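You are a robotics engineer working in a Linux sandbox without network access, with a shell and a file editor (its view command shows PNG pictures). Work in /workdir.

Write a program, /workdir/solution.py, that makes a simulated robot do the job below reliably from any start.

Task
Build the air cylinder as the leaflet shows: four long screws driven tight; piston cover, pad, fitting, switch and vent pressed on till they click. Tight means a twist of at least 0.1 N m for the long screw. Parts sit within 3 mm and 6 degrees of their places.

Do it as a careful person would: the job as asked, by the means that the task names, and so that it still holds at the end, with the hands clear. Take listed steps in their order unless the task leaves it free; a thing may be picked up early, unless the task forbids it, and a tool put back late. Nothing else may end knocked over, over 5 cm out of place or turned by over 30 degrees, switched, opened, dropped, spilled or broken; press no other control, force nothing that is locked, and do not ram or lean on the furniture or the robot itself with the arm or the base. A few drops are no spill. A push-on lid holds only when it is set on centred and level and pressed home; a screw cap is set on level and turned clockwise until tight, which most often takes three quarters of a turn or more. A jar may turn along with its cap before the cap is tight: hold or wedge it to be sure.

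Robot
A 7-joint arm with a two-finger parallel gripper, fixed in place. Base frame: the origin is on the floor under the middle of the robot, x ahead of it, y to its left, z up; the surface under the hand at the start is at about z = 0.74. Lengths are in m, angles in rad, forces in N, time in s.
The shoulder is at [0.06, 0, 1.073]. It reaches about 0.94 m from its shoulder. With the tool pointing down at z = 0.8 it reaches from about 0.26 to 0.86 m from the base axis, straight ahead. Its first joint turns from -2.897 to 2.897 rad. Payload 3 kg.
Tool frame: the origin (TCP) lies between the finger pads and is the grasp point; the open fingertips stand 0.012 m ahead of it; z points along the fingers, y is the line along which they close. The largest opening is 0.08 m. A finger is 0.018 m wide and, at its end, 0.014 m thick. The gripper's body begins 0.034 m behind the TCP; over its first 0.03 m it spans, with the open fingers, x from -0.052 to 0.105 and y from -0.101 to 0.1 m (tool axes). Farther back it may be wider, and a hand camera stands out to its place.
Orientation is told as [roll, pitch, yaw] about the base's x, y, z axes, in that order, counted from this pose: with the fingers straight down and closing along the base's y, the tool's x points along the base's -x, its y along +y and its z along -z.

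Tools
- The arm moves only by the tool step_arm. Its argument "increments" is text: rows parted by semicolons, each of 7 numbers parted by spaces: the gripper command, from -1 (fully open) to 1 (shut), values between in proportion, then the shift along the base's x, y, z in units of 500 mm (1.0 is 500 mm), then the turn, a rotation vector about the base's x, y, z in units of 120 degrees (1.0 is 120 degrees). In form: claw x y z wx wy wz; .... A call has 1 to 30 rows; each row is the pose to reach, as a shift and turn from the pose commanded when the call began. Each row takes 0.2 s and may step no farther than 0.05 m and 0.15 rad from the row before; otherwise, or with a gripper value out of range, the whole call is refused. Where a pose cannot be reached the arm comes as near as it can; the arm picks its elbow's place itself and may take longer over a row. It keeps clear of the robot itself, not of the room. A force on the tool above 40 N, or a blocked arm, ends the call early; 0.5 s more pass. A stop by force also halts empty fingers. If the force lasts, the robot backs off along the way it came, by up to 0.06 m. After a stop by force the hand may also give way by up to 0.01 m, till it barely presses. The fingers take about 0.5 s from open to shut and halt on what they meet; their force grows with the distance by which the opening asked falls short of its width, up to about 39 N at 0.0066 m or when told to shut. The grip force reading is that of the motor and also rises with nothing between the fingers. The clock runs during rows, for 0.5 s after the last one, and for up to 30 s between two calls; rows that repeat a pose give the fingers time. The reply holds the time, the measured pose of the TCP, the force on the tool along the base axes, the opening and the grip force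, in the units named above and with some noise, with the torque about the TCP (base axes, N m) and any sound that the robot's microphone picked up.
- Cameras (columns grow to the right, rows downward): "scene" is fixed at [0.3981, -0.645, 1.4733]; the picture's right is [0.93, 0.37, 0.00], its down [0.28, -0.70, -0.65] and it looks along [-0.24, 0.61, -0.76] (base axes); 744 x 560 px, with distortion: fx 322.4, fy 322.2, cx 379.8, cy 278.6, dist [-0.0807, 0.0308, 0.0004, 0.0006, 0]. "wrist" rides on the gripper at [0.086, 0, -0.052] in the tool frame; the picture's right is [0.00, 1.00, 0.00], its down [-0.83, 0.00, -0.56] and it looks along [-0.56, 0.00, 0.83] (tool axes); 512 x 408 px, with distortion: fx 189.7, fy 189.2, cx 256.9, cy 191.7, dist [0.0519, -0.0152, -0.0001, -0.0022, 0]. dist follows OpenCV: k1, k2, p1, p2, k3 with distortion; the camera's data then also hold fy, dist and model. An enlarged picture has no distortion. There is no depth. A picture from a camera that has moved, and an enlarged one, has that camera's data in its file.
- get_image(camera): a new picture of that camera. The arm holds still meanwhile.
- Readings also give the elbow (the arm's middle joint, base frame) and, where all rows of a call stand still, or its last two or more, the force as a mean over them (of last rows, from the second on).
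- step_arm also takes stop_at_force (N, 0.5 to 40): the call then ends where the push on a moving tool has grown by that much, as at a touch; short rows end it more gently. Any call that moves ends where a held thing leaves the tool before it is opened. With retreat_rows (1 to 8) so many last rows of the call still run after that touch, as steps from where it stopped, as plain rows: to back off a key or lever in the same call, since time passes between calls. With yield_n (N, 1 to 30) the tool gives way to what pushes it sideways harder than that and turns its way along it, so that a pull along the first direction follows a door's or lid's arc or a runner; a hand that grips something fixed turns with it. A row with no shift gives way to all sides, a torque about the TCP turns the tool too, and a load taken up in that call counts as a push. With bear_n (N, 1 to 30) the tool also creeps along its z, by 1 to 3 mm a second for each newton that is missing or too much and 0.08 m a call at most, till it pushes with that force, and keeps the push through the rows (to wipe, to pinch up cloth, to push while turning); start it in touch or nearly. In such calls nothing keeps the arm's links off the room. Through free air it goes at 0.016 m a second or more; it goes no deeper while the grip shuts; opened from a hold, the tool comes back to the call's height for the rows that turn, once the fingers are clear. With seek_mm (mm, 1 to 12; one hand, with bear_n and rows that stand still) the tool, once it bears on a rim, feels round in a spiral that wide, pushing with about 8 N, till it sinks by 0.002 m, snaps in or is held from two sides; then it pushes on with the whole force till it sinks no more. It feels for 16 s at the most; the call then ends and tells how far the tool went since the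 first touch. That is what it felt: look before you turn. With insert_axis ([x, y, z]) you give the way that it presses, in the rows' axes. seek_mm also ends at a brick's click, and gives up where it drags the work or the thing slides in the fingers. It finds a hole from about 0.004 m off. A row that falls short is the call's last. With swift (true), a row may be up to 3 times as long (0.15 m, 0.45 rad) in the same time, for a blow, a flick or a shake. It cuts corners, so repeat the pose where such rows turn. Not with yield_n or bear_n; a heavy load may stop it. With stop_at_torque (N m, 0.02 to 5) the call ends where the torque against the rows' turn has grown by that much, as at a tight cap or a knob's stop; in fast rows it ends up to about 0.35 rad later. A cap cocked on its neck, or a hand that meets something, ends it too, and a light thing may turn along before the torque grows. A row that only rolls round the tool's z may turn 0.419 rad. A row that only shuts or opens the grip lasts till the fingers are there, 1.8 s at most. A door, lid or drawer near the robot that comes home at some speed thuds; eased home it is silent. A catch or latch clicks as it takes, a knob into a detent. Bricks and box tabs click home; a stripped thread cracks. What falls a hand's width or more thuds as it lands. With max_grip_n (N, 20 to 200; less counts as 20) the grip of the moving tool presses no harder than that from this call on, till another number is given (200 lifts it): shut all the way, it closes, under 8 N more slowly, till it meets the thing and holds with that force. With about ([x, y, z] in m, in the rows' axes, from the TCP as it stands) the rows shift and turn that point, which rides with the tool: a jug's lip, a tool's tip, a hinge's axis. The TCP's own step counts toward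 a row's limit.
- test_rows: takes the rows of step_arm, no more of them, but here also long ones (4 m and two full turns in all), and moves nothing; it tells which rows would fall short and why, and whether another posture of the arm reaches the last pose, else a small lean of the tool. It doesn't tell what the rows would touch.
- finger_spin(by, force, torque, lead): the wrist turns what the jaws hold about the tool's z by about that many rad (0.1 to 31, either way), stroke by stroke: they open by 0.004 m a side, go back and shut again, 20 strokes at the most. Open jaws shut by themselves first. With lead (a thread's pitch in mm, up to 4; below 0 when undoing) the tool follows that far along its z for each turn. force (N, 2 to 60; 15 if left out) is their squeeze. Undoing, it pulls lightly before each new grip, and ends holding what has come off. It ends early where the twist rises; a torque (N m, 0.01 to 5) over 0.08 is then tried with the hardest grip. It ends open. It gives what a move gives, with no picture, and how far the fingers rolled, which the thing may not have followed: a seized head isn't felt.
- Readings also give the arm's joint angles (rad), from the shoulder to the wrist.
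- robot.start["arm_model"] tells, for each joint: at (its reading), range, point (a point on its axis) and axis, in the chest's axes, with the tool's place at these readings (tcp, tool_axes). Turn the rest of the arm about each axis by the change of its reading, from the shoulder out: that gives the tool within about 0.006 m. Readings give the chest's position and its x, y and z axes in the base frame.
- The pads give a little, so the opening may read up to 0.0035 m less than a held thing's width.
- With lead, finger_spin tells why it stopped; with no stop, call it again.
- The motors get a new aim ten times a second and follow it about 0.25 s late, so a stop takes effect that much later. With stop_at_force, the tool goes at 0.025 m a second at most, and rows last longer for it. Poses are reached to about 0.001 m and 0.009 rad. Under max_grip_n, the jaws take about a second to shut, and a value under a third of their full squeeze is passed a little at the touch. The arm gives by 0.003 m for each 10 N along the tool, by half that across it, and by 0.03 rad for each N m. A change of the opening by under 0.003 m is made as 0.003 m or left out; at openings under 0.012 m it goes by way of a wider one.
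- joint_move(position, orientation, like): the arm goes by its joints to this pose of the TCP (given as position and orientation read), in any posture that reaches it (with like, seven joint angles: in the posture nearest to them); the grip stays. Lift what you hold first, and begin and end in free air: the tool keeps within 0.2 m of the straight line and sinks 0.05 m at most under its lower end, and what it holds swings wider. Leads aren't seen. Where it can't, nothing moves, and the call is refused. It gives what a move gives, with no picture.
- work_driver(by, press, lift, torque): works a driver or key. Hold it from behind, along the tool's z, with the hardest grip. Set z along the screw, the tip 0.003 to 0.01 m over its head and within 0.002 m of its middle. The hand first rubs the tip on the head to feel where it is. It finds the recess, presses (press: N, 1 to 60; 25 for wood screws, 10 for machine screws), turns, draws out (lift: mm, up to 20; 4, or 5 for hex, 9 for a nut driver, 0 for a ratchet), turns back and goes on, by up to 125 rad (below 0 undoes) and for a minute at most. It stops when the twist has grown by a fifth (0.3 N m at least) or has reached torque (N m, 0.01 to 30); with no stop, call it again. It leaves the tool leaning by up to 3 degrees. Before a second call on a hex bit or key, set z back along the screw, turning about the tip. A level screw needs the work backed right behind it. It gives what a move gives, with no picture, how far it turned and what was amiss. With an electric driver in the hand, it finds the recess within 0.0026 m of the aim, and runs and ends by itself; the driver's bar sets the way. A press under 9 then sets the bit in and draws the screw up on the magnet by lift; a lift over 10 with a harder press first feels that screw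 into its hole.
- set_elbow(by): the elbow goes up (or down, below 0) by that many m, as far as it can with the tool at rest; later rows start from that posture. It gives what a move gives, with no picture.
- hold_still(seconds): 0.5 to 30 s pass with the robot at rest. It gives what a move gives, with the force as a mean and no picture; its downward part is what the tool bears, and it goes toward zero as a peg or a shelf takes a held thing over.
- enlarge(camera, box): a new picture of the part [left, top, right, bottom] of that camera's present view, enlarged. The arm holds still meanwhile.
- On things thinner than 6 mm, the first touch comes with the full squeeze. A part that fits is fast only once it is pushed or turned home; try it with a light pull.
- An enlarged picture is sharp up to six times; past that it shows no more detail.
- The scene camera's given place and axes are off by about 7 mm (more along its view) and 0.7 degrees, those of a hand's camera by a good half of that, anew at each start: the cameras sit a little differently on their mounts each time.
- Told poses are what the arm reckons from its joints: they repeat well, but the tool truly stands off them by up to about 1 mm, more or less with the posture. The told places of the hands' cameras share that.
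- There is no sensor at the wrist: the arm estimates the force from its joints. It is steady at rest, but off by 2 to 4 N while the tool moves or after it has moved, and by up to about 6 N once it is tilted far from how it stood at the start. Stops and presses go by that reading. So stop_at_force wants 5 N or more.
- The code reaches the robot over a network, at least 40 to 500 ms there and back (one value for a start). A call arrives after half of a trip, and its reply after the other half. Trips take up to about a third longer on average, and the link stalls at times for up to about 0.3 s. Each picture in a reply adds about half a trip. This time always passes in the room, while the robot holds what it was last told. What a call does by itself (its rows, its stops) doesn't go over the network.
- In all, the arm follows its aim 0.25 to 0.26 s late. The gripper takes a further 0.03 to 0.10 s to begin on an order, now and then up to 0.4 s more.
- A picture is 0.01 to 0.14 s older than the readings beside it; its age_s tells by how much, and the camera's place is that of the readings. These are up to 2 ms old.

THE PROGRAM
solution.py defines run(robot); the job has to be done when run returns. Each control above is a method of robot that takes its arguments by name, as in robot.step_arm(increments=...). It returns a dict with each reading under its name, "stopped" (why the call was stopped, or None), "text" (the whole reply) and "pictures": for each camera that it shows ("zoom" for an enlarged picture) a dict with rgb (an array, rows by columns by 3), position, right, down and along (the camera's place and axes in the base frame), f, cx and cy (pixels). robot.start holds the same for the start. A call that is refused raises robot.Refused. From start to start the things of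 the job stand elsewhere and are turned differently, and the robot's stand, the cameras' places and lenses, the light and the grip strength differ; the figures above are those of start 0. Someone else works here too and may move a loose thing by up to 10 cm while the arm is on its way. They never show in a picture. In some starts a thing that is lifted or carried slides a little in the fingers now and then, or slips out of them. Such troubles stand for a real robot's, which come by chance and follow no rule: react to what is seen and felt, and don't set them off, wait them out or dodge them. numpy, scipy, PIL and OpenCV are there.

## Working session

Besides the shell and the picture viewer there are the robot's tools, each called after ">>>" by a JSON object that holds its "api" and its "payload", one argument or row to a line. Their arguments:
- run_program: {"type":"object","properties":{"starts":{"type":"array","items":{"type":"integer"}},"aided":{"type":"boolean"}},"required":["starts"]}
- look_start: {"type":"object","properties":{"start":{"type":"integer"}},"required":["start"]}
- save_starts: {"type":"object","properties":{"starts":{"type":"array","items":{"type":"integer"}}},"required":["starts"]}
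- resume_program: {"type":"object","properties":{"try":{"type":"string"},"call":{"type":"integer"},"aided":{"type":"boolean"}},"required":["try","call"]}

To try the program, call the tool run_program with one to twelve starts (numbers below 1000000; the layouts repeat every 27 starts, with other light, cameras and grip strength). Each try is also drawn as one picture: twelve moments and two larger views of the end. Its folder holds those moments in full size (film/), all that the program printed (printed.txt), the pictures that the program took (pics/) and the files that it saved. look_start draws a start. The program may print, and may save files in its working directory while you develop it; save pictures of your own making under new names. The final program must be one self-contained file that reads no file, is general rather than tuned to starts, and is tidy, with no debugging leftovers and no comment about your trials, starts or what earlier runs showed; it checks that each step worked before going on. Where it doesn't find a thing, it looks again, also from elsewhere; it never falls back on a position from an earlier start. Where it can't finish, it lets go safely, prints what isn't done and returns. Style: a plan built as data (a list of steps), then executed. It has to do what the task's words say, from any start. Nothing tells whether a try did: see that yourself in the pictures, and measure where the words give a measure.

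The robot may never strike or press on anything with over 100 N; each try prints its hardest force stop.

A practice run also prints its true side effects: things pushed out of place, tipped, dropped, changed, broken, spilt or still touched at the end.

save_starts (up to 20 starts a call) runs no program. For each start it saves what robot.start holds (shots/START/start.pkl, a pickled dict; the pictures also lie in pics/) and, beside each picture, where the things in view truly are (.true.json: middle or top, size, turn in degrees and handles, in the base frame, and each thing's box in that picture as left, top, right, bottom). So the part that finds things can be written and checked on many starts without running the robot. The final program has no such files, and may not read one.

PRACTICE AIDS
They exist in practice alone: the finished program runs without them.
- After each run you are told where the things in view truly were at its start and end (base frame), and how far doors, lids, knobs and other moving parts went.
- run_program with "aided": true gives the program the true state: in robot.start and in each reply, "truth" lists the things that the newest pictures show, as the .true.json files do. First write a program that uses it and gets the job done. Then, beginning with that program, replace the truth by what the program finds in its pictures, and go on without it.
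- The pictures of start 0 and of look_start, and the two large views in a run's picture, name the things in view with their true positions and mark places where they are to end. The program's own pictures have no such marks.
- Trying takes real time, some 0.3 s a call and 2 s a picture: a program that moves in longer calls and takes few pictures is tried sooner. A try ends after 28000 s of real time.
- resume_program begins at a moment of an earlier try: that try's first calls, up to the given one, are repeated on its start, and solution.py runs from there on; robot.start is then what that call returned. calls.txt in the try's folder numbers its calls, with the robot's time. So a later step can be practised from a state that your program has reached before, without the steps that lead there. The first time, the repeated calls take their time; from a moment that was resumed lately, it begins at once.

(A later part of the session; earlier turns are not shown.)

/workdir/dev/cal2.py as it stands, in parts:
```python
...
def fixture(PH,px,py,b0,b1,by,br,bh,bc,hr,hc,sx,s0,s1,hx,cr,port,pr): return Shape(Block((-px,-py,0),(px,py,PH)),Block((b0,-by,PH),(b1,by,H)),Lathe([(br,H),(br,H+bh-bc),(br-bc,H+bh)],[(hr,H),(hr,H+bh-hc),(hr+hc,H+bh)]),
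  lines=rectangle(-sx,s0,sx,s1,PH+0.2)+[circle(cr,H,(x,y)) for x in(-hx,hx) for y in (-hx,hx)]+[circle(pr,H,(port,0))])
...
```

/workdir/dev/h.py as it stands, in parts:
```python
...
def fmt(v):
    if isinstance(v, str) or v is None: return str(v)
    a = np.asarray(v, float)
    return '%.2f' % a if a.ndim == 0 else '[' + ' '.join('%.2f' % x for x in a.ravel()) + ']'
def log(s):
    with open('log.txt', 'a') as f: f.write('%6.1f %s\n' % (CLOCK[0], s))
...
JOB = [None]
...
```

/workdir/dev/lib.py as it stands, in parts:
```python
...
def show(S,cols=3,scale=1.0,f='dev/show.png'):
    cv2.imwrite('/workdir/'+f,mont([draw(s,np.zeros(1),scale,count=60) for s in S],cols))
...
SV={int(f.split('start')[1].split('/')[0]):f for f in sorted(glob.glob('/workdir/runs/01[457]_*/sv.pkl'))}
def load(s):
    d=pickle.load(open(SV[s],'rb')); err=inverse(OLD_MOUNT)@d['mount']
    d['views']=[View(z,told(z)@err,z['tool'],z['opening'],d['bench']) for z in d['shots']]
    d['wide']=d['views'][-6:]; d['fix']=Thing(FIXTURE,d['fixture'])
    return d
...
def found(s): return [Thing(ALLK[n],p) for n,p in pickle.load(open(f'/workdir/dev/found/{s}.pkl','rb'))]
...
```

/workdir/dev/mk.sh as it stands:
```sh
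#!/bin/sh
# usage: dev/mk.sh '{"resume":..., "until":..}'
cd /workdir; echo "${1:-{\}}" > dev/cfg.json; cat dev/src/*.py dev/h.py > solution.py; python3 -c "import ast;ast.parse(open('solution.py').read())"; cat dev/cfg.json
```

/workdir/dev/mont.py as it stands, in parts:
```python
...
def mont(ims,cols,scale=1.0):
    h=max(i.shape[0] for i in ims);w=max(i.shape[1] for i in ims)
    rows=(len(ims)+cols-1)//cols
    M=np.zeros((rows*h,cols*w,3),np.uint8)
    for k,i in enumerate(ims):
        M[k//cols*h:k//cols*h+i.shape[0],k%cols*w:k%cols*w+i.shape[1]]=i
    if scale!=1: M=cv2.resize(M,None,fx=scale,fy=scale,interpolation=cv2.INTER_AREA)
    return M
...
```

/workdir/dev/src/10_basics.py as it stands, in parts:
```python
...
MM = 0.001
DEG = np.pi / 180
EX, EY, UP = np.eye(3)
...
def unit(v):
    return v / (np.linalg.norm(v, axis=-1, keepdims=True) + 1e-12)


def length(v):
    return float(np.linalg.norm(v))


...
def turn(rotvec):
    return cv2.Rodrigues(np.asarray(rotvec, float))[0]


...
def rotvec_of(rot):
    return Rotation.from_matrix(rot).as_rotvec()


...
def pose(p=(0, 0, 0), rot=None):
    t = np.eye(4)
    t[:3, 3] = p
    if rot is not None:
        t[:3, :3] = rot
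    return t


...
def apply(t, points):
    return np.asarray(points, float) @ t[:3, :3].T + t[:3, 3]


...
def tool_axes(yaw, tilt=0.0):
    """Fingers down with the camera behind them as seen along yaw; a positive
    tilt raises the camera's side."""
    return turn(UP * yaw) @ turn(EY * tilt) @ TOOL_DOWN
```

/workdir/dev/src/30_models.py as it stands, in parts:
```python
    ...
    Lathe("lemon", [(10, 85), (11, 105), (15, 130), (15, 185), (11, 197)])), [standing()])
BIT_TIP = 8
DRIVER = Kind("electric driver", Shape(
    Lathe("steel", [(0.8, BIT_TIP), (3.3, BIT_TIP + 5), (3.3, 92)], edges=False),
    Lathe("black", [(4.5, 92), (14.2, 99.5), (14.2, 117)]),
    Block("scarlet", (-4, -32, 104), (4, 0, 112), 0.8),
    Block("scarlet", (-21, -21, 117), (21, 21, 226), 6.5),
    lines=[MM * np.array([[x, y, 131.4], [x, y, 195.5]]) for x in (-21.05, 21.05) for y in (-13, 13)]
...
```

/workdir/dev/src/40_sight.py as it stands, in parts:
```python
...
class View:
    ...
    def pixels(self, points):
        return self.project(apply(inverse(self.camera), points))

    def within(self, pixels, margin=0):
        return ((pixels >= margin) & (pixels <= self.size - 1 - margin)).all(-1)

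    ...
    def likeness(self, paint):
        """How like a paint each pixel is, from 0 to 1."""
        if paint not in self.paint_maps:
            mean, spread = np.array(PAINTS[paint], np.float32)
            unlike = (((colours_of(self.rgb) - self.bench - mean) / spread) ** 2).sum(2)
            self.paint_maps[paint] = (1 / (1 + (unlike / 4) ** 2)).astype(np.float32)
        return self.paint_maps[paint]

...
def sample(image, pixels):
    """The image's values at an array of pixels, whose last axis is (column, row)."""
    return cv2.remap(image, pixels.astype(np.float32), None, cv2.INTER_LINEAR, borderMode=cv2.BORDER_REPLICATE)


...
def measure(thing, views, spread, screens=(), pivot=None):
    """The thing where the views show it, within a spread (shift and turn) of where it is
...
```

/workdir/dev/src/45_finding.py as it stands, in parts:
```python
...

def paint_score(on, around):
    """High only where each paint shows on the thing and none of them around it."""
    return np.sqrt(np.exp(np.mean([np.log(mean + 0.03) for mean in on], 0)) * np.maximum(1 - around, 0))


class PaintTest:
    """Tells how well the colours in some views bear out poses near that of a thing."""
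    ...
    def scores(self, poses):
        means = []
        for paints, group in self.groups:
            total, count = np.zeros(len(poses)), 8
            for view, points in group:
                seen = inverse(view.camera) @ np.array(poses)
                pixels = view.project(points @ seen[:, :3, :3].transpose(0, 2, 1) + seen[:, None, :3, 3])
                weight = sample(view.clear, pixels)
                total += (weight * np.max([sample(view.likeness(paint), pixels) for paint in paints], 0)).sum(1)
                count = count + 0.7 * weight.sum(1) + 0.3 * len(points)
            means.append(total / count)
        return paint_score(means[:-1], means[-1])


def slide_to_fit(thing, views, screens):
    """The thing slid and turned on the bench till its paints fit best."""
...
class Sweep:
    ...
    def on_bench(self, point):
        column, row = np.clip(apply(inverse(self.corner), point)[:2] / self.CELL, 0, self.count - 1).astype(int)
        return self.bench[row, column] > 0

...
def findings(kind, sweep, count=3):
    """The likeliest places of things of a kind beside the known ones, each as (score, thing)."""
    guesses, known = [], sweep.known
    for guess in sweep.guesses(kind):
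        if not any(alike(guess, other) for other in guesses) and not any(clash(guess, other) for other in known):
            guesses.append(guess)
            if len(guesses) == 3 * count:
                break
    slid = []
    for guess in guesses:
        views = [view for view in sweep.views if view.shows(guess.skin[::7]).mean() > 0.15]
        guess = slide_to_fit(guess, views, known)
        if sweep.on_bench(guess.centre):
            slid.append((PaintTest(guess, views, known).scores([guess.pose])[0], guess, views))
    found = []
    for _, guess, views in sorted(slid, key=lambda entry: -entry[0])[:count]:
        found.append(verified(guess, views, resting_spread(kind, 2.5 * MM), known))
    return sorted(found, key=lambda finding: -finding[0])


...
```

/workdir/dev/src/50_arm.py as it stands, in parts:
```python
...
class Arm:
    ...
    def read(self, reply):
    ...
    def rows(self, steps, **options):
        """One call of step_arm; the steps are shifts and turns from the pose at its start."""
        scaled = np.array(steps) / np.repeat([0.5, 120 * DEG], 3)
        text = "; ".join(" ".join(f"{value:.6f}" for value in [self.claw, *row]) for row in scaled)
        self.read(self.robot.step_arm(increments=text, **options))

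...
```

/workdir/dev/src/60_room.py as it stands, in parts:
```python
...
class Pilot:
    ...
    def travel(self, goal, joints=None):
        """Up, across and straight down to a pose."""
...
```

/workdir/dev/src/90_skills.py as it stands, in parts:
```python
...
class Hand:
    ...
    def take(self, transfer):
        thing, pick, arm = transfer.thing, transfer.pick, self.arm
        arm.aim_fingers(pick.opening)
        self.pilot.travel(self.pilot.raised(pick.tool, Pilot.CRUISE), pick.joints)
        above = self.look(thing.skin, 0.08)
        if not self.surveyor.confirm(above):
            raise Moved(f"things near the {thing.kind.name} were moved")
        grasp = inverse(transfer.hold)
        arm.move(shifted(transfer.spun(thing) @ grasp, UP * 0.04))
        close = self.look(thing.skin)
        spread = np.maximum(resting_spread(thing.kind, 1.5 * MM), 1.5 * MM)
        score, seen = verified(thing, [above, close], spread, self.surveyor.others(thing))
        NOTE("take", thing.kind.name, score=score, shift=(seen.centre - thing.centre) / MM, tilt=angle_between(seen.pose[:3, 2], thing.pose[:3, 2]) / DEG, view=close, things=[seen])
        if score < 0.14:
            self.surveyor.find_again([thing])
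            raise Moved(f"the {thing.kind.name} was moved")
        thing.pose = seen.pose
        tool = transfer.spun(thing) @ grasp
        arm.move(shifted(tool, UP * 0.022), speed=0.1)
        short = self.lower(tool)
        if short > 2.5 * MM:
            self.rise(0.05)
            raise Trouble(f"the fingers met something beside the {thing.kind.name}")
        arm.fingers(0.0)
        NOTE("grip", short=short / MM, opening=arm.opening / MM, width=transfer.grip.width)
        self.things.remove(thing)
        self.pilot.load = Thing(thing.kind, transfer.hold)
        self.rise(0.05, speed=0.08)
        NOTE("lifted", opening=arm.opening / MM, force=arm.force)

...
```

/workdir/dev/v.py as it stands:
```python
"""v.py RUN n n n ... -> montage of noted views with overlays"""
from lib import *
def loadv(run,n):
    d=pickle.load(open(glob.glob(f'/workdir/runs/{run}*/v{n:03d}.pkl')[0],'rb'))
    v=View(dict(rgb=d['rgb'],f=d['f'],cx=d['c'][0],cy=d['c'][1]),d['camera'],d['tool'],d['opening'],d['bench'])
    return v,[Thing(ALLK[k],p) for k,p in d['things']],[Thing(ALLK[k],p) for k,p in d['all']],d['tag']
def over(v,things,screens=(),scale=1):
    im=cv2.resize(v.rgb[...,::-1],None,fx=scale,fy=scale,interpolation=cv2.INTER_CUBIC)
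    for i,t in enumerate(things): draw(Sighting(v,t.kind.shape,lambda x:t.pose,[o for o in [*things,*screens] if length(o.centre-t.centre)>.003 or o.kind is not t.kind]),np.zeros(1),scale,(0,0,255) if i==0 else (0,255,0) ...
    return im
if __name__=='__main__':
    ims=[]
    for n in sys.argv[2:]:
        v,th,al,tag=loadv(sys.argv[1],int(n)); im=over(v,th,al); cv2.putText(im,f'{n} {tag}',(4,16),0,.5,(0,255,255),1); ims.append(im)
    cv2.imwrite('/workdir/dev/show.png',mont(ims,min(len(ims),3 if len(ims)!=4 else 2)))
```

```bash
cd /workdir; cat runs/021_start13/log.txt | cut -c1-170
```

```text
   0.0 == STATE 19 call 418: drive the long screws tight
   0.0 plan cost=[0.05 0.00]
 581.8   confirm electric driver score=0.12 shift=[0.50 0.48 0.02]
 581.8   confirm bush score=0.31 shift=[-0.30 0.53 0.00]
 745.2 Traceback (most recent call last):
  File "solution.py", line 1816, in run
    job.do(step)
    ~~~~~~^^^^^^
  File "solution.py", line 1751, in do
    return {Put: self.put, Press: self.press, Drive: self.drive}[type(step)](step)
           ~~~~~~~~~~~~~~~~~~~~~~~~~~~~~~~~~~~~~~~~~~~~~~~~~~~~~~~~~~~~~~~~~^^^^^^
  File "solution.py", line 1722, in drive
    hand.take(transfer)
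    ~~~~~~~~~^^^^^^^^^^
  File "solution.py", line 1524, in take
    if not self.surveyor.confirm(above):
           ~~~~~~~~~~~~~~~~~~~~~^^^^^^^
  File "solution.py", line 1358, in confirm
    self.find_again(gone)
    ~~~~~~~~~~~~~~~^^^^^^
  File "solution.py", line 1364, in find_again
    self.search_near([thing.kind for thing in things], things[0].centre)
    ~~~~~~~~~~~~~~~~^^^^^^^^^^^^^^^^^^^^^^^^^^^^^^^^^^^^^^^^^^^^^^^^^^^^
  File "solution.py", line 1333, in search_near
    return self.search_bench(self.pick_out(kinds, self.closer_views(spot, 0.2, 0.42), pose(spot), (0.25, 0.25)))
           ~~~~~~~~~~~~~~~~~^^^^^^^^^^^^^^^^^^^^^^^^^^^^^^^^^^^^^^^^^^^^^^^^^^^^^^^^^^^^^^^^^^^^^^^^^^^^^^^^^^^^
  File "solution.py", line 1326, in search_bench
    kinds = self.pick_out(kinds, views, self.fixture.pose @ pose([0, 0.05, 0]), (0.72, 0.36))
  File "solution.py", line 1316, in pick_out
    add(identify(missing, self.closer_views(spot, 0.13, 0.34), pose(spot), (0.17, 0.17), self.things, 0.22))
        ~~~~~~~~^^^^^^^^^^^^^^^^^^^^^^^^^^^^^^^^^^^^^^^^^^^^^^^^^^^^^^^^^^^^^^^^^^^^^^^^^^^^^^^^^^^^^^^^^^^
  File "solution.py", line 873, in identify
    options = [finding for kind in dict.fromkeys(wanted) for finding in findings(kind, sweep, 2 + wanted.count(kind))]
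                                                                        ~~~~~~~~^^^^^^^^^^^^^^^^^^^^^^^^^^^^^^^^^^^^^
  File "solution.py", line 863, in findings
    found.append(verified(guess, views, resting_spread(kind, 2.5 * MM), known))
                 ~~~~~~~~^^^^^^^^^^^^^^^^^^^^^^^^^^^^^^^^^^^^^^^^^^^^^^^^^^^^^
  File "solution.py", line 843, in verified
    thing, support = measure(thing, views, spread, screens)
                     ~~~~~~~^^^^^^^^^^^^^^^^^^^^^^^^^^^^^^^
  File "solution.py", line 665, in measure
    x, support = fit_edges(sightings, spread)
                 ~~~~~~~~~^^^^^^^^^^^^^^^^^^^
  File "solution.py", line 635, in fit_edges
    x = search_edges(sightings, x, spread, np.random.default_rng(0))
  File "solution.py", line 594, in search_edges
    motion = np.concatenate([m for _, _, m in edges]) * spread
             ~~~~~~~~~~~~~~^^^^^^^^^^^^^^^^^^^^^^^^^^
ValueError: need at least one array to concatenate
```

```bash
cd /workdir; grep -l "way bar" shots/*/pics/*.true.json shots/*/*.true.json 2>/dev/null | head; ls shots/0 shots/0/pics; cat > dev/t.py <<'EOF'
from v import *
ims=[]
for s in sorted(SV):
    d=load(s); th=found(s); t=[x for x in th if x.kind is DRIVER][0]
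    best=[]
    for v in d['wide']:
        P=apply(t.pose,np.array([[0,-30,108],[0,30,108]])*MM)
        if v.within(v.pixels(P),25).all(): best.append((abs(unit(t.centre-v.camera[:3,3])@t.pose[:3,0]),v))
    v=max(best,key=lambda b:b[0])[1]; c=v.pixels(apply(t.pose,[0,0,.108])).astype(int)
    im=over(v,[t],scale=3); im=cv2.getRectSubPix(im,(240,240),tuple(map(float,c*3))); cv2.putText(im,str(s),(4,16),0,.6,(0,255,255),1); ims.append(im)
cv2.imwrite('dev/show.png',mont(ims,7))
EOF
python3 dev/t.py
```

```text
shots/0:
pics
start.pkl

shots/0/pics:
000_scene.json
000_scene.png
000_scene.true.json
000_wrist.json
000_wrist.png
000_wrist.true.json
```

View /workdir/dev/show.png

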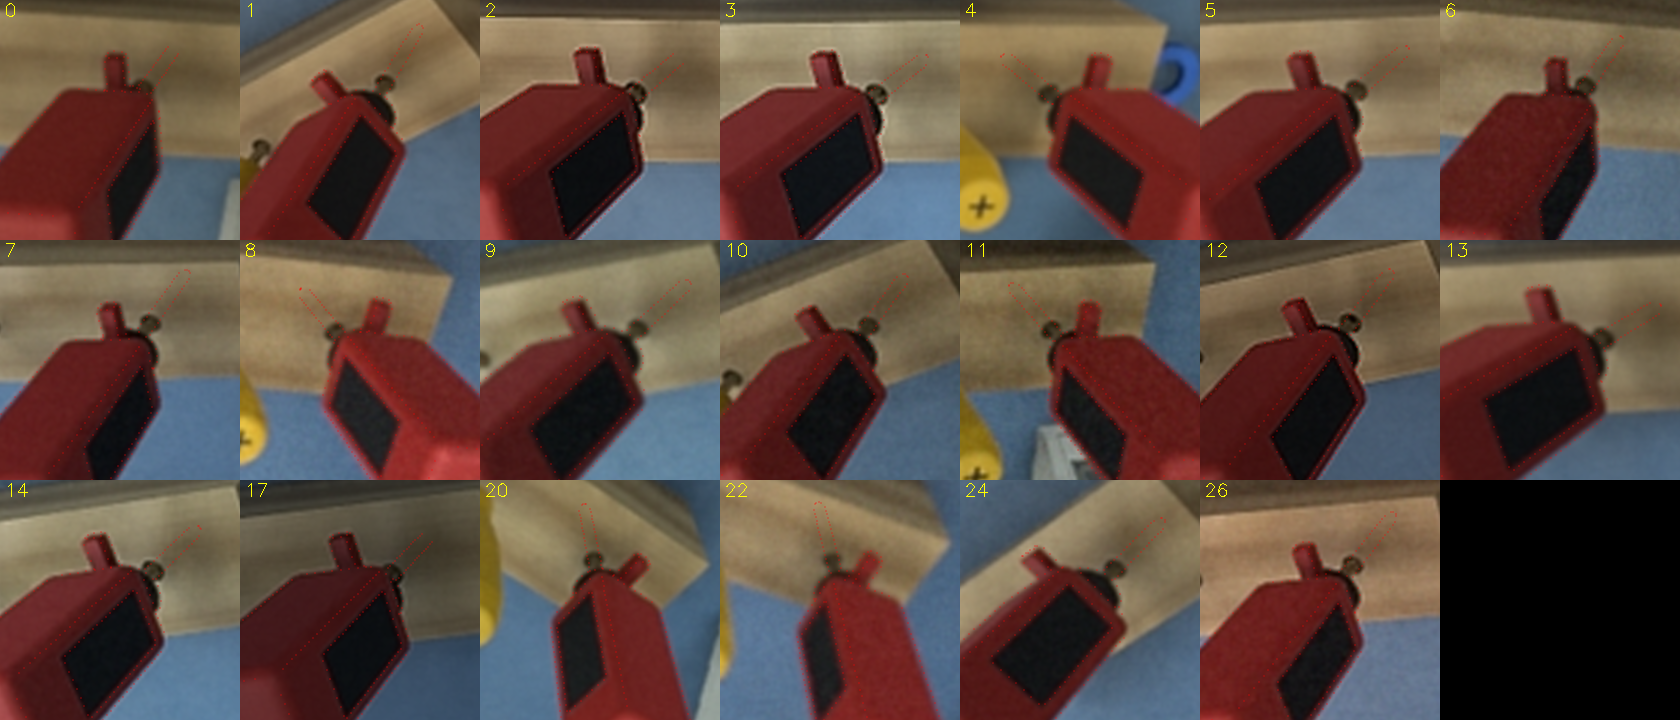

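```bash
cd /workdir; python3 - <<'EOF'
p='dev/src/45_finding.py'; s=open(p).read()
s=s.replace('''def paint_score(on, around):
    """High only where each paint shows on the thing and none of them around it."""
    return np.sqrt(np.exp(np.mean([np.log(mean + 0.03) for mean in on], 0)) * np.maximum(1 - around, 0))''','''def paint_score(on, around, weights=None):
    """High only where each paint shows on the thing and none of them around it."""
    return np.sqrt(np.exp(np.average(np.log(np.array(on) + 0.03), 0, weights)) * np.maximum(1 - around, 0))''')
s=s.replace('''        return paint_score(means[:-1], means[-1])


def slide''','''        weights = [min(20, 0.1 + sum(len(points) for _, points in group)) for _, group in self.groups[:-1]]
        return paint_score(means[:-1], means[-1], weights)


def slide''')
s=s.replace("        if sweep.on_bench(guess.centre):","        if views and sweep.on_bench(guess.centre):")
open(p,'w').write(s)
EOF
dev/mk.sh '{"resume":"/workdir/runs/019_start13/state19.pkl","tip":1}'
```

```text
{"resume":"/workdir/runs/019_start13/state19.pkl","tip":1}
```

>>> {"api": "resume_program", "payload": {
  "try": "019_start13",
  "call": 418
}}

```text
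start 13: the program ran to its end; ended at 593 s after 12 calls; force stops 0; side effects: ram drivers power is still touched; picture: runs/022_start13/film.png
truly, at the start (base frame, m): piston rod middle [0.293, 0.468, 0.818], turned 32.0 degrees; piston seal middle [0.537, 0.091, 0.744], turned 116.0 degrees; magnet ring middle [0.207, 0.54, 0.744], turned 31.0 degrees; piston seal middle [0.385, 0.362, 0.744], turned 58.0 degrees; return spring middle [0.219, 0.468, 0.76], turned -128.0 degrees; bumper ring middle [0.254, 0.377, 0.744], turned 121.0 degrees; barrel gasket middle [0.395, 0.246, 0.758], turned -55.0 degrees; cylinder barrel middle [0.67, 0.311, 0.79], turned -172.0 degrees; front cap middle [0.477, 0.171, 0.752], turned -130.0 degrees; rod bush middle [0.774, 0.151, 0.751], turned -40.0 degrees; wiper ring middle [0.84, -0.138, 0.744], turned 92.0 degrees; piston cover middle [0.363, 0.65, 0.744], turned -148.0 degrees; stopper pad middle [0.867, -0.214, 0.751], turned 110.0 degrees; air fitting middle [0.32, 0.594, 0.748], turned -167.0 degrees; vent filter middle [0.344, 0.448, 0.748], turned -139.0 degrees; piston switch middle [0.489, 0.425, 0.775], turned -58.0 degrees
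truly, at the end (base frame, m): piston rod middle [0.576, 0.251, 0.852], turned -6.0 degrees; bumper ring middle [0.577, 0.251, 0.865], turned 106.0 degrees; barrel gasket middle [0.576, 0.251, 0.776], turned 16.0 degrees; cylinder barrel middle [0.576, 0.251, 0.828], turned -83.0 degrees; front cap middle [0.587, 0.262, 0.884], turned -45.0 degrees; rod bush middle [0.774, 0.151, 0.751], turned -40.0 degrees; wiper ring middle [0.84, -0.138, 0.744], turned 92.0 degrees; stopper pad middle [0.867, -0.214, 0.751], turned 110.0 degrees; air fitting middle [0.613, 0.214, 0.781], turned -136.0 degrees; vent filter middle [0.344, 0.448, 0.748], turned -139.0 degrees; piston switch middle [0.541, 0.286, 0.787], turned -45.0 degrees; long screw middle [0.576, 0.281, 0.839], turned 60.0 degrees; long screw middle [0.547, 0.251, 0.839], turned -32.0 degrees; long screw middle [0.576, 0.221, 0.839], turned 32.0 degrees; long screw middle [0.606, 0.251, 0.839], turned -104.0 degrees; electric cross screwdriver middle [0.576, 0.249, 1.111], turned -45.0 degrees
EXC ^^^
  File "solution.py", line 1752, in do
    return {Put: self.put, Press: self.press, Drive: self.drive}[type(step)](step)
           ~~~~~~~~~~~~~~~~~~~~~~~~~~~~~~~~~~~~~~~~~~~~~~~~~~~~~~~~~~~~~~~~~^^^^^^
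  File "solution.py", line 1729, in drive
    raise Trouble("tip")
<run_path>.Trouble: tip

real 24 s
```

```bash
cd /workdir; grep -v "^  " runs/022_start13/log.txt | cut -c1-170 | head -20;  grep "confirm\|take\|grip" runs/022_start13/log.txt; python3 dev/v.py 022 1 2
```

```text
 581.4   confirm electric driver score=0.18 shift=[0.54 0.30 0.00]
 581.4   confirm bush score=0.31 shift=[-0.04 0.18 -0.00]
 582.6 take electric driver score=0.17 shift=[0.57 0.09 0.11] tilt=0.07 #1
 586.9 grip short=-0.38 opening=41.90 width=42.00
 588.3 lifted opening=41.90 force=[-0.50 1.70 -1.10]
 592.6 tip  #2
 592.6 Traceback (most recent call last):
<run_path>.Trouble: tip

 581.4   confirm electric driver score=0.18 shift=[0.54 0.30 0.00]
 581.4   confirm bush score=0.31 shift=[-0.04 0.18 -0.00]
 582.6 take electric driver score=0.17 shift=[0.57 0.09 0.11] tilt=0.07 #1
 586.9 grip short=-0.38 opening=41.90 width=42.00
```

View /workdir/dev/show.png

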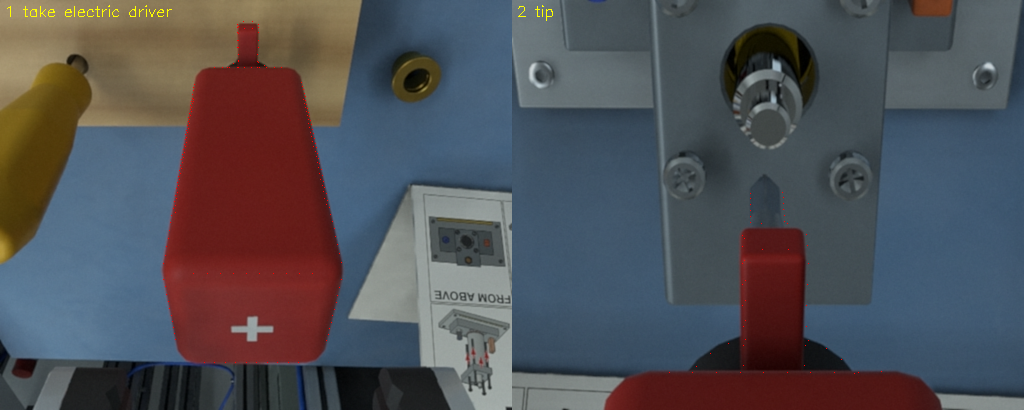

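```bash
cd /workdir; cat > dev/t.py <<'EOF'
from v import *
v,th,al,tag=loadv('022',2); d=th[0]
for z in (8,4,0,-4,-8): print(z,v.pixels(apply(d.pose,[0,0,z*MM])))
def parts(t,v,al):
    sc=[o for o in al if length(o.centre-t.centre)>.003 or o.kind is not t.kind]
    seen,sup=measure(t,[v],[MM,MM,MM,.01,.01,.01],sc); P=PaintTest(seen,[v],sc); out=[]
    for paints,group in P.groups:
        if not group: out.append(f'{paints}:-'); continue
        vv,pts=group[0]; px=v.pixels(apply(seen.pose,pts))[None]
        out.append('%s:%.2f(%d)'%('around' if len(paints)>1 or group is P.groups[-1][1] else paints[0],np.max([sample(v.likeness(p),px) for p in paints],0).mean(),len(pts)))
    return 'sup %.2f paint %.2f '%(sup,P.scores([seen.pose])[0])+' '.join(out)
for run,N in (('022',1),('018',27),('019',57)):
    for n in range(1,N+1):
        v,th,al,tag=loadv(run,n)
        if tag.startswith(('take','check')): print(run,n,tag,parts(th[0],v,al))
v,th,al,tag=loadv('022',2)
cv2.imwrite('dev/show.png',over(v,th,scale=3)[300:900,500:1100])
EOF
python3 dev/t.py
```

```text
8 [253.7882 180.3498]
4 [253.6118 172.8313]
0 [253.4397 165.4926]
-4 [253.2716 158.3274]
-8 [253.1074 151.3296]
022 1 take electric driver sup 0.56 paint 0.44 black:0.01(5) scarlet:0.50(167) ['steel']:- around:0.35(160)
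018 1 take gasket sup 0.55 paint 0.84 red:0.80(75) around:0.08(68)
018 5 check gasket sup 0.73 paint 0.77 red:0.69(43) around:0.05(15)
018 6 take fitting sup 0.31 paint 0.47 black:0.78(27) blue:0.29(25) steel:0.36(25) around:0.42(205)
018 10 check fitting sup 0.41 paint 0.65 black:0.38(16) blue:0.49(23) steel:0.81(19) ['black', 'blue', 'steel']:-
018 12 check fitting sup 0.47 paint 0.59 black:0.65(27) blue:0.38(25) steel:0.73(23) around:0.50(7)
018 13 take switch sup 0.55 paint 0.78 orange:0.65(62) ['orange']:-
018 17 check switch sup 0.51 paint 0.62 orange:0.41(65) around:0.02(70)
018 19 check switch sup 0.53 paint 0.71 orange:0.55(55) around:0.02(13)
018 20 take rod sup 0.59 paint 0.59 steel:0.40(111) around:0.13(190)
018 24 check rod sup 0.60 paint 0.72 steel:0.69(108) around:0.26(42)
018 25 take seal sup 0.76 paint 0.70 blue:0.57(71) around:0.10(175)
018 27 check seal sup 0.61 paint 0.79 blue:0.69(54) ['blue']:-
019 1 take magnet sup 0.69 paint 0.55 brown:0.32(80) around:0.04(184)
019 5 check magnet sup 0.72 paint 0.49 brown:0.25(52) ['brown']:-
019 6 take seal sup 0.67 paint 0.75 blue:0.71(73) around:0.17(182)
019 9 check seal sup 0.75 paint 0.82 blue:0.74(56) ['blue']:-
019 10 take piston cover sup 0.50 paint 0.67 white:0.48(67) around:0.03(158)
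019 14 check piston cover sup 0.74 paint 0.76 white:0.63(52) ['white']:-
019 16 check piston cover sup 0.54 paint 0.42 white:0.77(49) around:0.89(42)
019 17 take spring sup 0.34 paint 0.66 steel:0.76(130) around:0.42(280)
019 21 check spring sup 0.42 paint 0.84 steel:0.92(97) around:0.25(29)
019 22 take bumper sup 0.35 paint 0.73 yellow:0.60(80) around:0.07(188)
019 25 check bumper sup 0.46 paint 0.76 yellow:0.65(55) around:0.06(23)
019 26 take barrel sup 0.70 paint 0.77 grey:0.66(85) around:0.07(118)
019 32 check barrel sup 0.64 paint 0.75 grey:0.68(56) around:0.14(32)
019 33 take front cap sup 0.59 paint 0.65 grey:0.71(61) around:0.37(174)
019 37 check front cap sup 0.64 paint 0.86 grey:0.89(54) around:0.09(57)
019 38 take long screw sup 0.59 paint 0.65 steel:0.59(86) around:0.33(27)
019 42 check long screw sup 0.66 paint 0.94 steel:0.96(67) ['steel']:-
019 43 take long screw sup 0.71 paint 0.86 steel:0.80(65) ['steel']:-
019 47 check long screw sup 0.47 paint 0.79 steel:0.85(25) around:0.09(39)
019 48 take long screw sup 0.67 paint 0.79 steel:0.66(85) ['steel']:-
019 52 check long screw sup 0.55 paint 0.94 steel:0.95(68) ['steel']:-
019 53 take long screw sup 0.67 paint 0.86 steel:0.79(66) ['steel']:-
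019 57 check long screw sup 0.54 paint 0.78 steel:0.94(25) around:0.20(44)
```

View /workdir/dev/show.png

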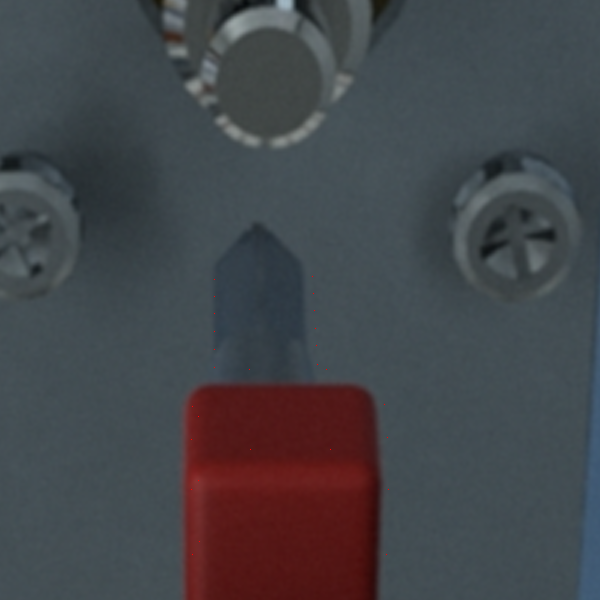

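```bash
cd /workdir; sed -i 's/^BIT_TIP = 8/BIT_TIP = 5/' dev/src/30_models.py; sed -i 's/if score < 0.14:/if score < 0.1:/' dev/src/70_survey.py dev/src/90_skills.py; dev/mk.sh '{"resume":"/workdir/runs/019_start13/state19.pkl"}'
```

```text
{"resume":"/workdir/runs/019_start13/state19.pkl"}
```

>>> {"api": "resume_program", "payload": {
  "try": "019_start13",
  "call": 418
}}

```text
start 13: the program ran to its end; ended at 893 s after 174 calls; force stops 0; side effects: none; picture: runs/023_start13/film.png
truly, at the start (base frame, m): piston rod middle [0.293, 0.468, 0.818], turned 32.0 degrees; piston seal middle [0.537, 0.091, 0.744], turned 116.0 degrees; magnet ring middle [0.207, 0.54, 0.744], turned 31.0 degrees; piston seal middle [0.385, 0.362, 0.744], turned 58.0 degrees; return spring middle [0.219, 0.468, 0.76], turned -128.0 degrees; bumper ring middle [0.254, 0.377, 0.744], turned 121.0 degrees; barrel gasket middle [0.395, 0.246, 0.758], turned -55.0 degrees; cylinder barrel middle [0.67, 0.311, 0.79], turned -172.0 degrees; front cap middle [0.477, 0.171, 0.752], turned -130.0 degrees; rod bush middle [0.774, 0.151, 0.751], turned -40.0 degrees; wiper ring middle [0.84, -0.138, 0.744], turned 92.0 degrees; piston cover middle [0.363, 0.65, 0.744], turned -148.0 degrees; stopper pad middle [0.867, -0.214, 0.751], turned 110.0 degrees; air fitting middle [0.32, 0.594, 0.748], turned -167.0 degrees; vent filter middle [0.344, 0.448, 0.748], turned -139.0 degrees; piston switch middle [0.489, 0.425, 0.775], turned -58.0 degrees
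truly, at the end (base frame, m): barrel gasket middle [0.576, 0.251, 0.776], turned 16.0 degrees; cylinder barrel middle [0.576, 0.251, 0.828], turned -83.0 degrees; front cap middle [0.587, 0.262, 0.884], turned -45.0 degrees; rod bush middle [0.576, 0.251, 0.89], turned -173.0 degrees; wiper ring middle [0.577, 0.251, 0.905], turned 53.0 degrees; stopper pad middle [0.576, 0.251, 0.93], turned -75.0 degrees; air fitting middle [0.613, 0.214, 0.781], turned -136.0 degrees; vent filter middle [0.609, 0.283, 0.906], turned 104.0 degrees; piston switch middle [0.541, 0.286, 0.787], turned -45.0 degrees; long screw middle [0.576, 0.281, 0.833], turned 25.0 degrees; long screw middle [0.547, 0.251, 0.833], turned -97.0 degrees; long screw middle [0.576, 0.221, 0.833], turned -18.0 degrees; long screw middle [0.606, 0.251, 0.833], turned -154.0 degrees; leaflet middle [0.749, 0.461, 0.873], turned -48.0 degrees; cap rest middle [0.64, 0.081, 0.746], turned -45.0 degrees; gasket rest middle [0.395, 0.246, 0.748], turned -55.0 degrees
real 691 s
```

```bash
cd /workdir; grep -v "  confirm" runs/023_start13/log.txt | cut -c1-330
```

```text
   0.0 == STATE 19 call 418: drive the long screws tight
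   0.0 plan cost=[0.05 0.00]
 582.6 take electric driver score=0.17 shift=[0.51 0.10 0.47] tilt=0.15 #1
 587.0 grip short=-0.14 opening=41.90 width=42.00
 588.5 lifted opening=41.90 force=[-0.60 0.30 -1.90]
 592.8 tip  #2
 594.6 aim support=0.47 x=[0.11 -0.25 -0.14 -0.19 0.02 0.03] shift=[-0.42 0.10 -0.16] borne=0.50 #3
 594.6 error error=[-0.74 1.68 -6.02]
 596.1 aim support=0.50 x=[0.04 -0.28 -0.14 -0.21 -0.08 0.04] shift=[-0.18 0.03 -0.03] borne=0.50 #4
 596.1 error error=[-0.45 -1.17 -0.83]
 597.5 aim support=0.49 x=[0.17 -0.24 -0.17 -0.20 -0.08 0.04] shift=[-0.12 0.05 -0.02] borne=0.49 #5
 597.5 error error=[0.82 -0.51 0.27]
 627.2    work_driver: stopped=the twist has grown F=[-2.60 1.30 -2.90] heard=click turned=0.0
 627.2 driven dz=-18.21 text=chest axes: [[1.0, 0.0, -0.0001], [0.0, 1.0, 0.0], [0.0001, 0.0, 1.0]]
heard: click
turned: 0.0
stopped: the twist has grown
 628.4 check long screw score=0.57 at=[-20.73 -19.96 31.18] lean=1.09 #6
 630.3 aim support=0.45 x=[1.13 -0.17 -0.38 -0.09 1.00 -0.01] shift=[0.16 0.46 0.17] borne=0.41 #7
 630.3 error error=[3.09 3.78 -5.01]
 631.8 aim support=0.45 x=[1.02 -0.16 -0.45 -0.10 1.11 -0.01] shift=[-0.23 0.55 0.04] borne=0.43 #8
 631.8 error error=[0.10 0.75 -0.37]
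 663.7    work_driver: stopped=the twist has grown F=[0.30 0.50 -4.30] heard=click turned=0.0
 663.7 driven dz=-18.16 text=chest axes: [[1.0, 0.0, -0.0001], [0.0, 1.0, -0.0001], [0.0001, 0.0001, 1.0]]
heard: click
turned: 0.0
stopped: the twist has grown
 664.9 check long screw score=0.27 at=[-21.11 22.19 31.02] lean=1.07 #9
 666.8 aim support=0.42 x=[1.24 -0.18 -0.45 0.02 1.23 -0.02] shift=[-0.72 0.38 -0.06] borne=0.50 #10
 666.8 error error=[-0.08 1.17 -6.05]
 668.3 aim support=0.45 x=[1.33 -0.25 -0.50 -0.13 1.33 0.02] shift=[-0.36 0.40 0.06] borne=0.46 #11
 668.3 error error=[1.03 -0.94 0.95]
 669.7 aim support=0.40 x=[1.24 -0.18 -0.49 -0.01 1.32 0.01] shift=[-0.39 0.20 -0.02] borne=0.50 #12
 669.7 error error=[-0.94 0.32 -0.14]
 702.7    work_driver: stopped=the twist has grown F=[-1.10 1.10 -3.20] heard=click turned=0.0
 702.7 driven dz=-18.01 text=chest axes: [[1.0, 0.0, -0.0001], [0.0, 1.0, 0.0], [0.0001, 0.0, 1.0]]
heard: click
turned: 0.0
stopped: the twist has grown
 704.0 check long screw score=0.45 at=[20.79 -19.60 30.12] lean=1.27 #13
 705.9 aim support=0.38 x=[1.27 -0.18 -0.34 -0.02 1.17 0.01] shift=[-0.63 0.62 0.04] borne=0.48 #14
 705.9 error error=[-0.95 -0.42 -5.57]
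 707.4 aim support=0.40 x=[1.37 -0.25 -0.47 -0.12 1.28 0.00] shift=[-0.42 0.54 0.06] borne=0.49 #15
 707.4 error error=[0.56 -0.03 0.01]
 735.3    work_driver: stopped=the twist has grown F=[-0.50 2.40 -2.70] heard=click turned=0.0
 735.3 driven dz=-17.65 text=chest axes: [[1.0, 0.0, -0.0001], [0.0, 1.0, 0.0], [0.0001, 0.0, 1.0]]
heard: click
turned: 0.0
stopped: the twist has grown
 736.5 check long screw score=0.29 at=[20.89 22.43 30.34] lean=1.30 #16
 741.9 aim support=0.37 x=[1.38 -0.22 -0.25 -0.05 0.97 0.00] shift=[0.01 0.25 0.26] borne=0.63 #17
 741.9 error error=[2.76 3.96 -71.08] lean=0.81
 743.1 aim support=0.38 x=[1.51 -0.26 -0.25 -0.13 0.99 0.00] shift=[-0.02 0.36 0.33] borne=0.65 #18
 743.1 error error=[1.34 0.03 -71.45] lean=0.32
 744.2 aim support=0.37 x=[1.33 -0.25 -0.48 -0.13 0.95 0.02] shift=[0.04 0.33 0.33] borne=0.68 #19
 744.2 error error=[-0.64 -0.03 -71.48] lean=0.42
 747.2    step_arm: stopped=stopped in row 7: the force on the tool changed by as much a F=[-1.10 0.70 1.60] 
 747.2 lowered short=63.26 fall=0.00 force=[-1.10 0.70 1.60]
 748.2    step_arm: stopped=None F=[-0.60 1.10 2.90] heard=thud
 750.1 == STATE 20 call 478: put the bush in its place
 750.1 plan bush cost=[1.48 0.81] fall=6.15 tilt=[-0.01 0.00]
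 756.8 take bush score=0.28 shift=[-0.96 0.60 0.77] tilt=0.74 #20
 760.7 grip short=-0.01 opening=28.60 width=30.00
 762.1 lifted opening=28.60 force=[-1.90 1.10 0.20]
 770.8 aim support=0.47 x=[0.02 -0.28 0.14 0.45 0.42 -0.00] shift=[1.64 -0.10 -1.01] borne=0.28 #21
 770.8 error error=[0.65 -0.13 -58.91] lean=0.60
 772.3 aim support=0.48 x=[0.13 -0.30 0.06 0.45 0.50 -0.00] shift=[1.50 -0.15 -0.82] borne=0.29 #22
 772.3 error error=[0.50 -0.04 -58.71] lean=0.24
 773.8 aim support=0.48 x=[0.18 -0.30 0.03 0.48 0.58 -0.00] shift=[1.39 -0.13 -0.99] borne=0.28 #23
 773.8 error error=[-0.50 0.53 -58.48] lean=0.27
 779.3    step_arm: stopped=stopped in row 17: the force on the tool changed by as much  F=[-1.40 -0.10 3.70] 
 779.3 lowered short=10.12 fall=6.15 force=[-1.40 -0.10 3.70]
 782.0 check bush score=0.41 at=[0.00 0.10 140.00] lean=0.50 #24
 782.0 == STATE 21 call 500: put the wiper in its place
 782.0 plan wiper cost=[0.97 0.86] fall=6.89 tilt=[-19.99 -20.00]
 788.0 take wiper score=0.26 shift=[-0.09 -0.13 0.35] tilt=1.08 #25
 791.9 grip short=-0.74 opening=24.70 width=26.00
 793.3 lifted opening=24.70 force=[-0.40 1.10 2.50]
 799.8 aim support=0.47 x=[-0.25 -0.46 -0.97 -0.09 0.84 0.03] shift=[-0.47 -0.34 0.16] borne=0.40 #26
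 799.8 error error=[-0.97 0.03 -37.82] lean=1.11
 801.3 aim support=0.46 x=[-0.38 -0.47 -0.87 -0.05 0.84 0.02] shift=[-0.61 -0.17 0.37] borne=0.40 #27
 801.3 error error=[0.19 0.35 -37.65] lean=0.30
 802.8 aim support=0.46 x=[-0.46 -0.52 -0.81 -0.14 0.79 0.05] shift=[-0.55 -0.27 0.21] borne=0.38 #28
 802.8 error error=[-0.46 -0.58 -36.70] lean=0.35
 807.1 lowered short=-0.18 fall=6.89 force=[0.40 1.50 3.90]
 809.5 check wiper score=0.25 at=[-0.05 -0.03 161.12] lean=0.25 #29
 809.5 == STATE 22 call 523: put the pad in its place
 809.5 plan pad cost=[0.40 0.65] fall=0.00 tilt=[20.02 20.00]
 818.2 take pad score=0.41 shift=[0.65 0.70 -0.64] tilt=0.23 #30
 822.6 grip short=0.05 opening=32.20 width=36.00
 824.1 lifted opening=32.20 force=[-1.00 0.70 1.40]
 833.0 aim support=0.56 x=[-1.25 -0.29 0.83 -0.07 -1.16 -0.03] shift=[-0.19 -0.28 0.46] borne=0.49 #31
 833.0 error error=[-0.59 0.43 -17.75] lean=1.21
 834.6 aim support=0.52 x=[-0.23 -0.35 0.22 -0.05 -0.23 -0.02] shift=[-0.24 -0.19 0.34] borne=0.50 #32
 834.6 error error=[0.68 -0.64 -20.36] lean=0.72
 836.1 aim support=0.52 x=[-0.23 -0.33 0.24 -0.06 -0.35 -0.02] shift=[-0.30 -0.32 0.21] borne=0.48 #33
 836.1 error error=[-0.43 -0.14 -19.22] lean=0.09
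 839.8 lowered short=0.48 fall=0.00 force=[-0.70 2.70 2.30]
 842.0 check pad score=0.42 at=[0.69 -0.03 178.46] lean=0.44 #34
 842.0 == STATE 23 call 547: press the pad home
 842.0 press plan cost=0.00 tilt=0.00
 843.8 press aim score=0.48 shift=[0.13 0.26 0.03] #35
 846.1 pressing dz=1.24 force=[-1.40 0.90 1.90]
 847.1 pressing dz=0.34 force=[-1.60 0.70 6.20]
 848.2 pressing dz=0.24 force=[-3.30 1.60 11.70]
 849.2 pressing dz=0.14 force=[-4.80 -0.70 17.80]
 850.2 pressing dz=0.04 force=[-4.70 -1.70 23.10]
 851.2    step_arm: stopped=None F=[-7.20 -1.80 28.00] heard=snap
 851.2 pressing dz=-0.76 force=[-7.20 -1.80 28.00]
 852.5 check pad score=0.44 at=[0.50 0.36 177.26] lean=0.28 #36
 852.5 == STATE 24 call 558: put the vent in its place
 852.5 plan vent cost=[0.23 1.66] fall=2.63 tilt=[-2.07 90.00]
 858.6 take vent score=0.28 shift=[0.56 0.18 -0.42] tilt=2.31 #37
 863.3 grip short=-0.33 opening=14.90 width=16.00
 864.7 lifted opening=14.90 force=[-0.30 0.30 -0.20]
 871.0 aim support=0.38 x=[-0.46 -0.35 -0.93 0.01 -1.03 -0.07] shift=[-0.31 -0.38 -0.75] borne=0.31 #38
 871.0 error error=[-0.08 -1.33 -17.15] lean=1.08
 872.6 aim support=0.37 x=[-0.48 -0.35 -0.93 0.01 -1.07 -0.07] shift=[-0.31 -0.13 -0.59] borne=0.31 #39
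 872.6 error error=[-0.51 -0.48 -17.38] lean=0.07
 874.2 aim support=0.37 x=[-0.56 -0.34 -0.90 0.01 -1.00 -0.08] shift=[-0.15 -0.00 -0.31] borne=0.31 #40
 874.2 error error=[0.29 0.30 -17.21] lean=0.07
 877.4 lowered short=0.69 fall=2.63 force=[-3.50 -4.90 3.60]
 879.9 check vent score=0.42 at=[0.32 46.76 144.00] lean=0.49 #41
 879.9 == STATE 25 call 580: press the vent home
 879.9 press plan cost=0.00 tilt=0.00
 885.7 press aim score=0.33 shift=[0.39 0.06 0.54] #42
 888.2 pressing dz=0.66 force=[-1.20 1.50 3.90]
 889.3 pressing dz=0.56 force=[-2.40 1.00 9.20]
 890.3 pressing dz=0.56 force=[-3.00 1.40 14.20]
 891.3    step_arm: stopped=None F=[-6.20 -1.40 17.40] heard=snap
 891.3 pressing dz=-0.74 force=[-6.20 -1.40 17.40]
 892.7 check vent score=0.36 at=[0.44 46.77 143.57] lean=0.07 #43
 892.7 == STATE 26 call 592: end
```

```bash
cd /workdir
cat > dev/x2.py <<'EOF'
arm=job.arm; F=job.surveyor.fixture.pose
T=pose(F[:3,3]+UP*0.22,tool_axes(1.0)); job.pilot.travel(T)
cmd=[arm.tool.copy()]
def go(d,w=(0,0,0),speed=0.05,tag=''):
    d=np.array(d)*MM; w=np.array(w)*DEG; n=int(length(d)/(0.2*speed))+1
    arm.rows([np.r_[d,w]*(k+1)/n for k in range(n)])
    cmd[0]=pose(cmd[0][:3,3]+d,turn(w)@cmd[0][:3,:3]); rep(str(np.round(d/MM,1))+str(w/DEG)+tag)
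def rep(t): log('%-40s e=%s r=%s F=%s'%(t,fmt((arm.tool[:3,3]-cmd[0][:3,3])/MM),fmt(rotvec_of(arm.tool[:3,:3]@cmd[0][:3,:3].T)/DEG),fmt(arm.force)))
def hold(s=0.5): arm.read(arm.robot.hold_still(seconds=s)); rep('hold')
hold(); go([0,0,-30],speed=.2); hold(); hold(2); go([0,0,-10]); go([0,0,-10],speed=.015); hold()
for d in ([.5,0,0],[.5,0,0],[-.5,0,0],[-1,0,0],[0,1,0],[0,-.5,0],[0,-1,0],[2,2,0]): go(d)
hold(); go([0,0,-5]); go([0,0,-5]); go([1,0,-5]); go([-1,0,-5]); go([0,1,-5]); go([0,-1,-5]); go([0,0,-5],(0.5,0,0)); go([0,0,-5],(-0.5,0,0)); go([0,0,-5],(0,0.5,0)); go([0,0,-5],(0,-0.5,0)); go([0,0,-30]); go([0,0,30]); go([0,0,-10]); hold(); hold(); hold()
EOF
dev/mk.sh '{"resume":"/workdir/runs/018_start13/state00.pkl","until":0,"exec":"/workdir/dev/x2.py"}'
```

```text
{"resume":"/workdir/runs/018_start13/state00.pkl","until":0,"exec":"/workdir/dev/x2.py"}
```

>>> {"api": "resume_program", "payload": {
  "try": "018_start13",
  "call": 22
}}

```text
start 13: the program ran to its end; ended at 64 s after 33 calls; force stops 0; side effects: none; picture: runs/024_start13/film.png
truly, at the start (base frame, m): piston rod middle [0.293, 0.468, 0.818], turned 32.0 degrees; piston seal middle [0.537, 0.091, 0.744], turned 116.0 degrees; magnet ring middle [0.207, 0.54, 0.744], turned 31.0 degrees; piston seal middle [0.385, 0.362, 0.744], turned 58.0 degrees; return spring middle [0.219, 0.468, 0.76], turned -128.0 degrees; bumper ring middle [0.254, 0.377, 0.744], turned 121.0 degrees; barrel gasket middle [0.395, 0.246, 0.758], turned -55.0 degrees; cylinder barrel middle [0.67, 0.311, 0.79], turned -172.0 degrees; front cap middle [0.477, 0.171, 0.752], turned -130.0 degrees; rod bush middle [0.774, 0.151, 0.751], turned -40.0 degrees; wiper ring middle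 [0.84, -0.138, 0.744], turned 92.0 degrees; piston cover middle [0.363, 0.65, 0.744], turned -148.0 degrees; stopper pad middle [0.867, -0.214, 0.751], turned 110.0 degrees; air fitting middle [0.32, 0.594, 0.748], turned -167.0 degrees; vent filter middle [0.344, 0.448, 0.748], turned -139.0 degrees; piston switch middle [0.489, 0.425, 0.775], turned -58.0 degrees
truly, at the end (base frame, m): piston rod middle [0.293, 0.468, 0.818], turned 32.0 degrees; piston seal middle [0.537, 0.091, 0.744], turned 116.0 degrees; magnet ring middle [0.207, 0.54, 0.744], turned 31.0 degrees; piston seal middle [0.385, 0.362, 0.744], turned 58.0 degrees; return spring middle [0.219, 0.468, 0.76], turned -128.0 degrees; bumper ring middle [0.254, 0.377, 0.744], turned 121.0 degrees; barrel gasket middle [0.395, 0.246, 0.758], turned -55.0 degrees; cylinder barrel middle [0.67, 0.311, 0.79], turned -172.0 degrees; front cap middle [0.477, 0.171, 0.752], turned -130.0 degrees; rod bush middle [0.774, 0.151, 0.751], turned -40.0 degrees; wiper ring middle [0.84, -0.138, 0.744], turned 92.0 degrees; piston cover middle [0.363, 0.65, 0.744], turned -148.0 degrees; stopper pad middle [0.867, -0.214, 0.751], turned 110.0 degrees; air fitting middle [0.32, 0.594, 0.748], turned -167.0 degrees; vent filter middle [0.344, 0.448, 0.748], turned -139.0 degrees; piston switch middle [0.489, 0.425, 0.775], turned -58.0 degrees
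real 31 s
```

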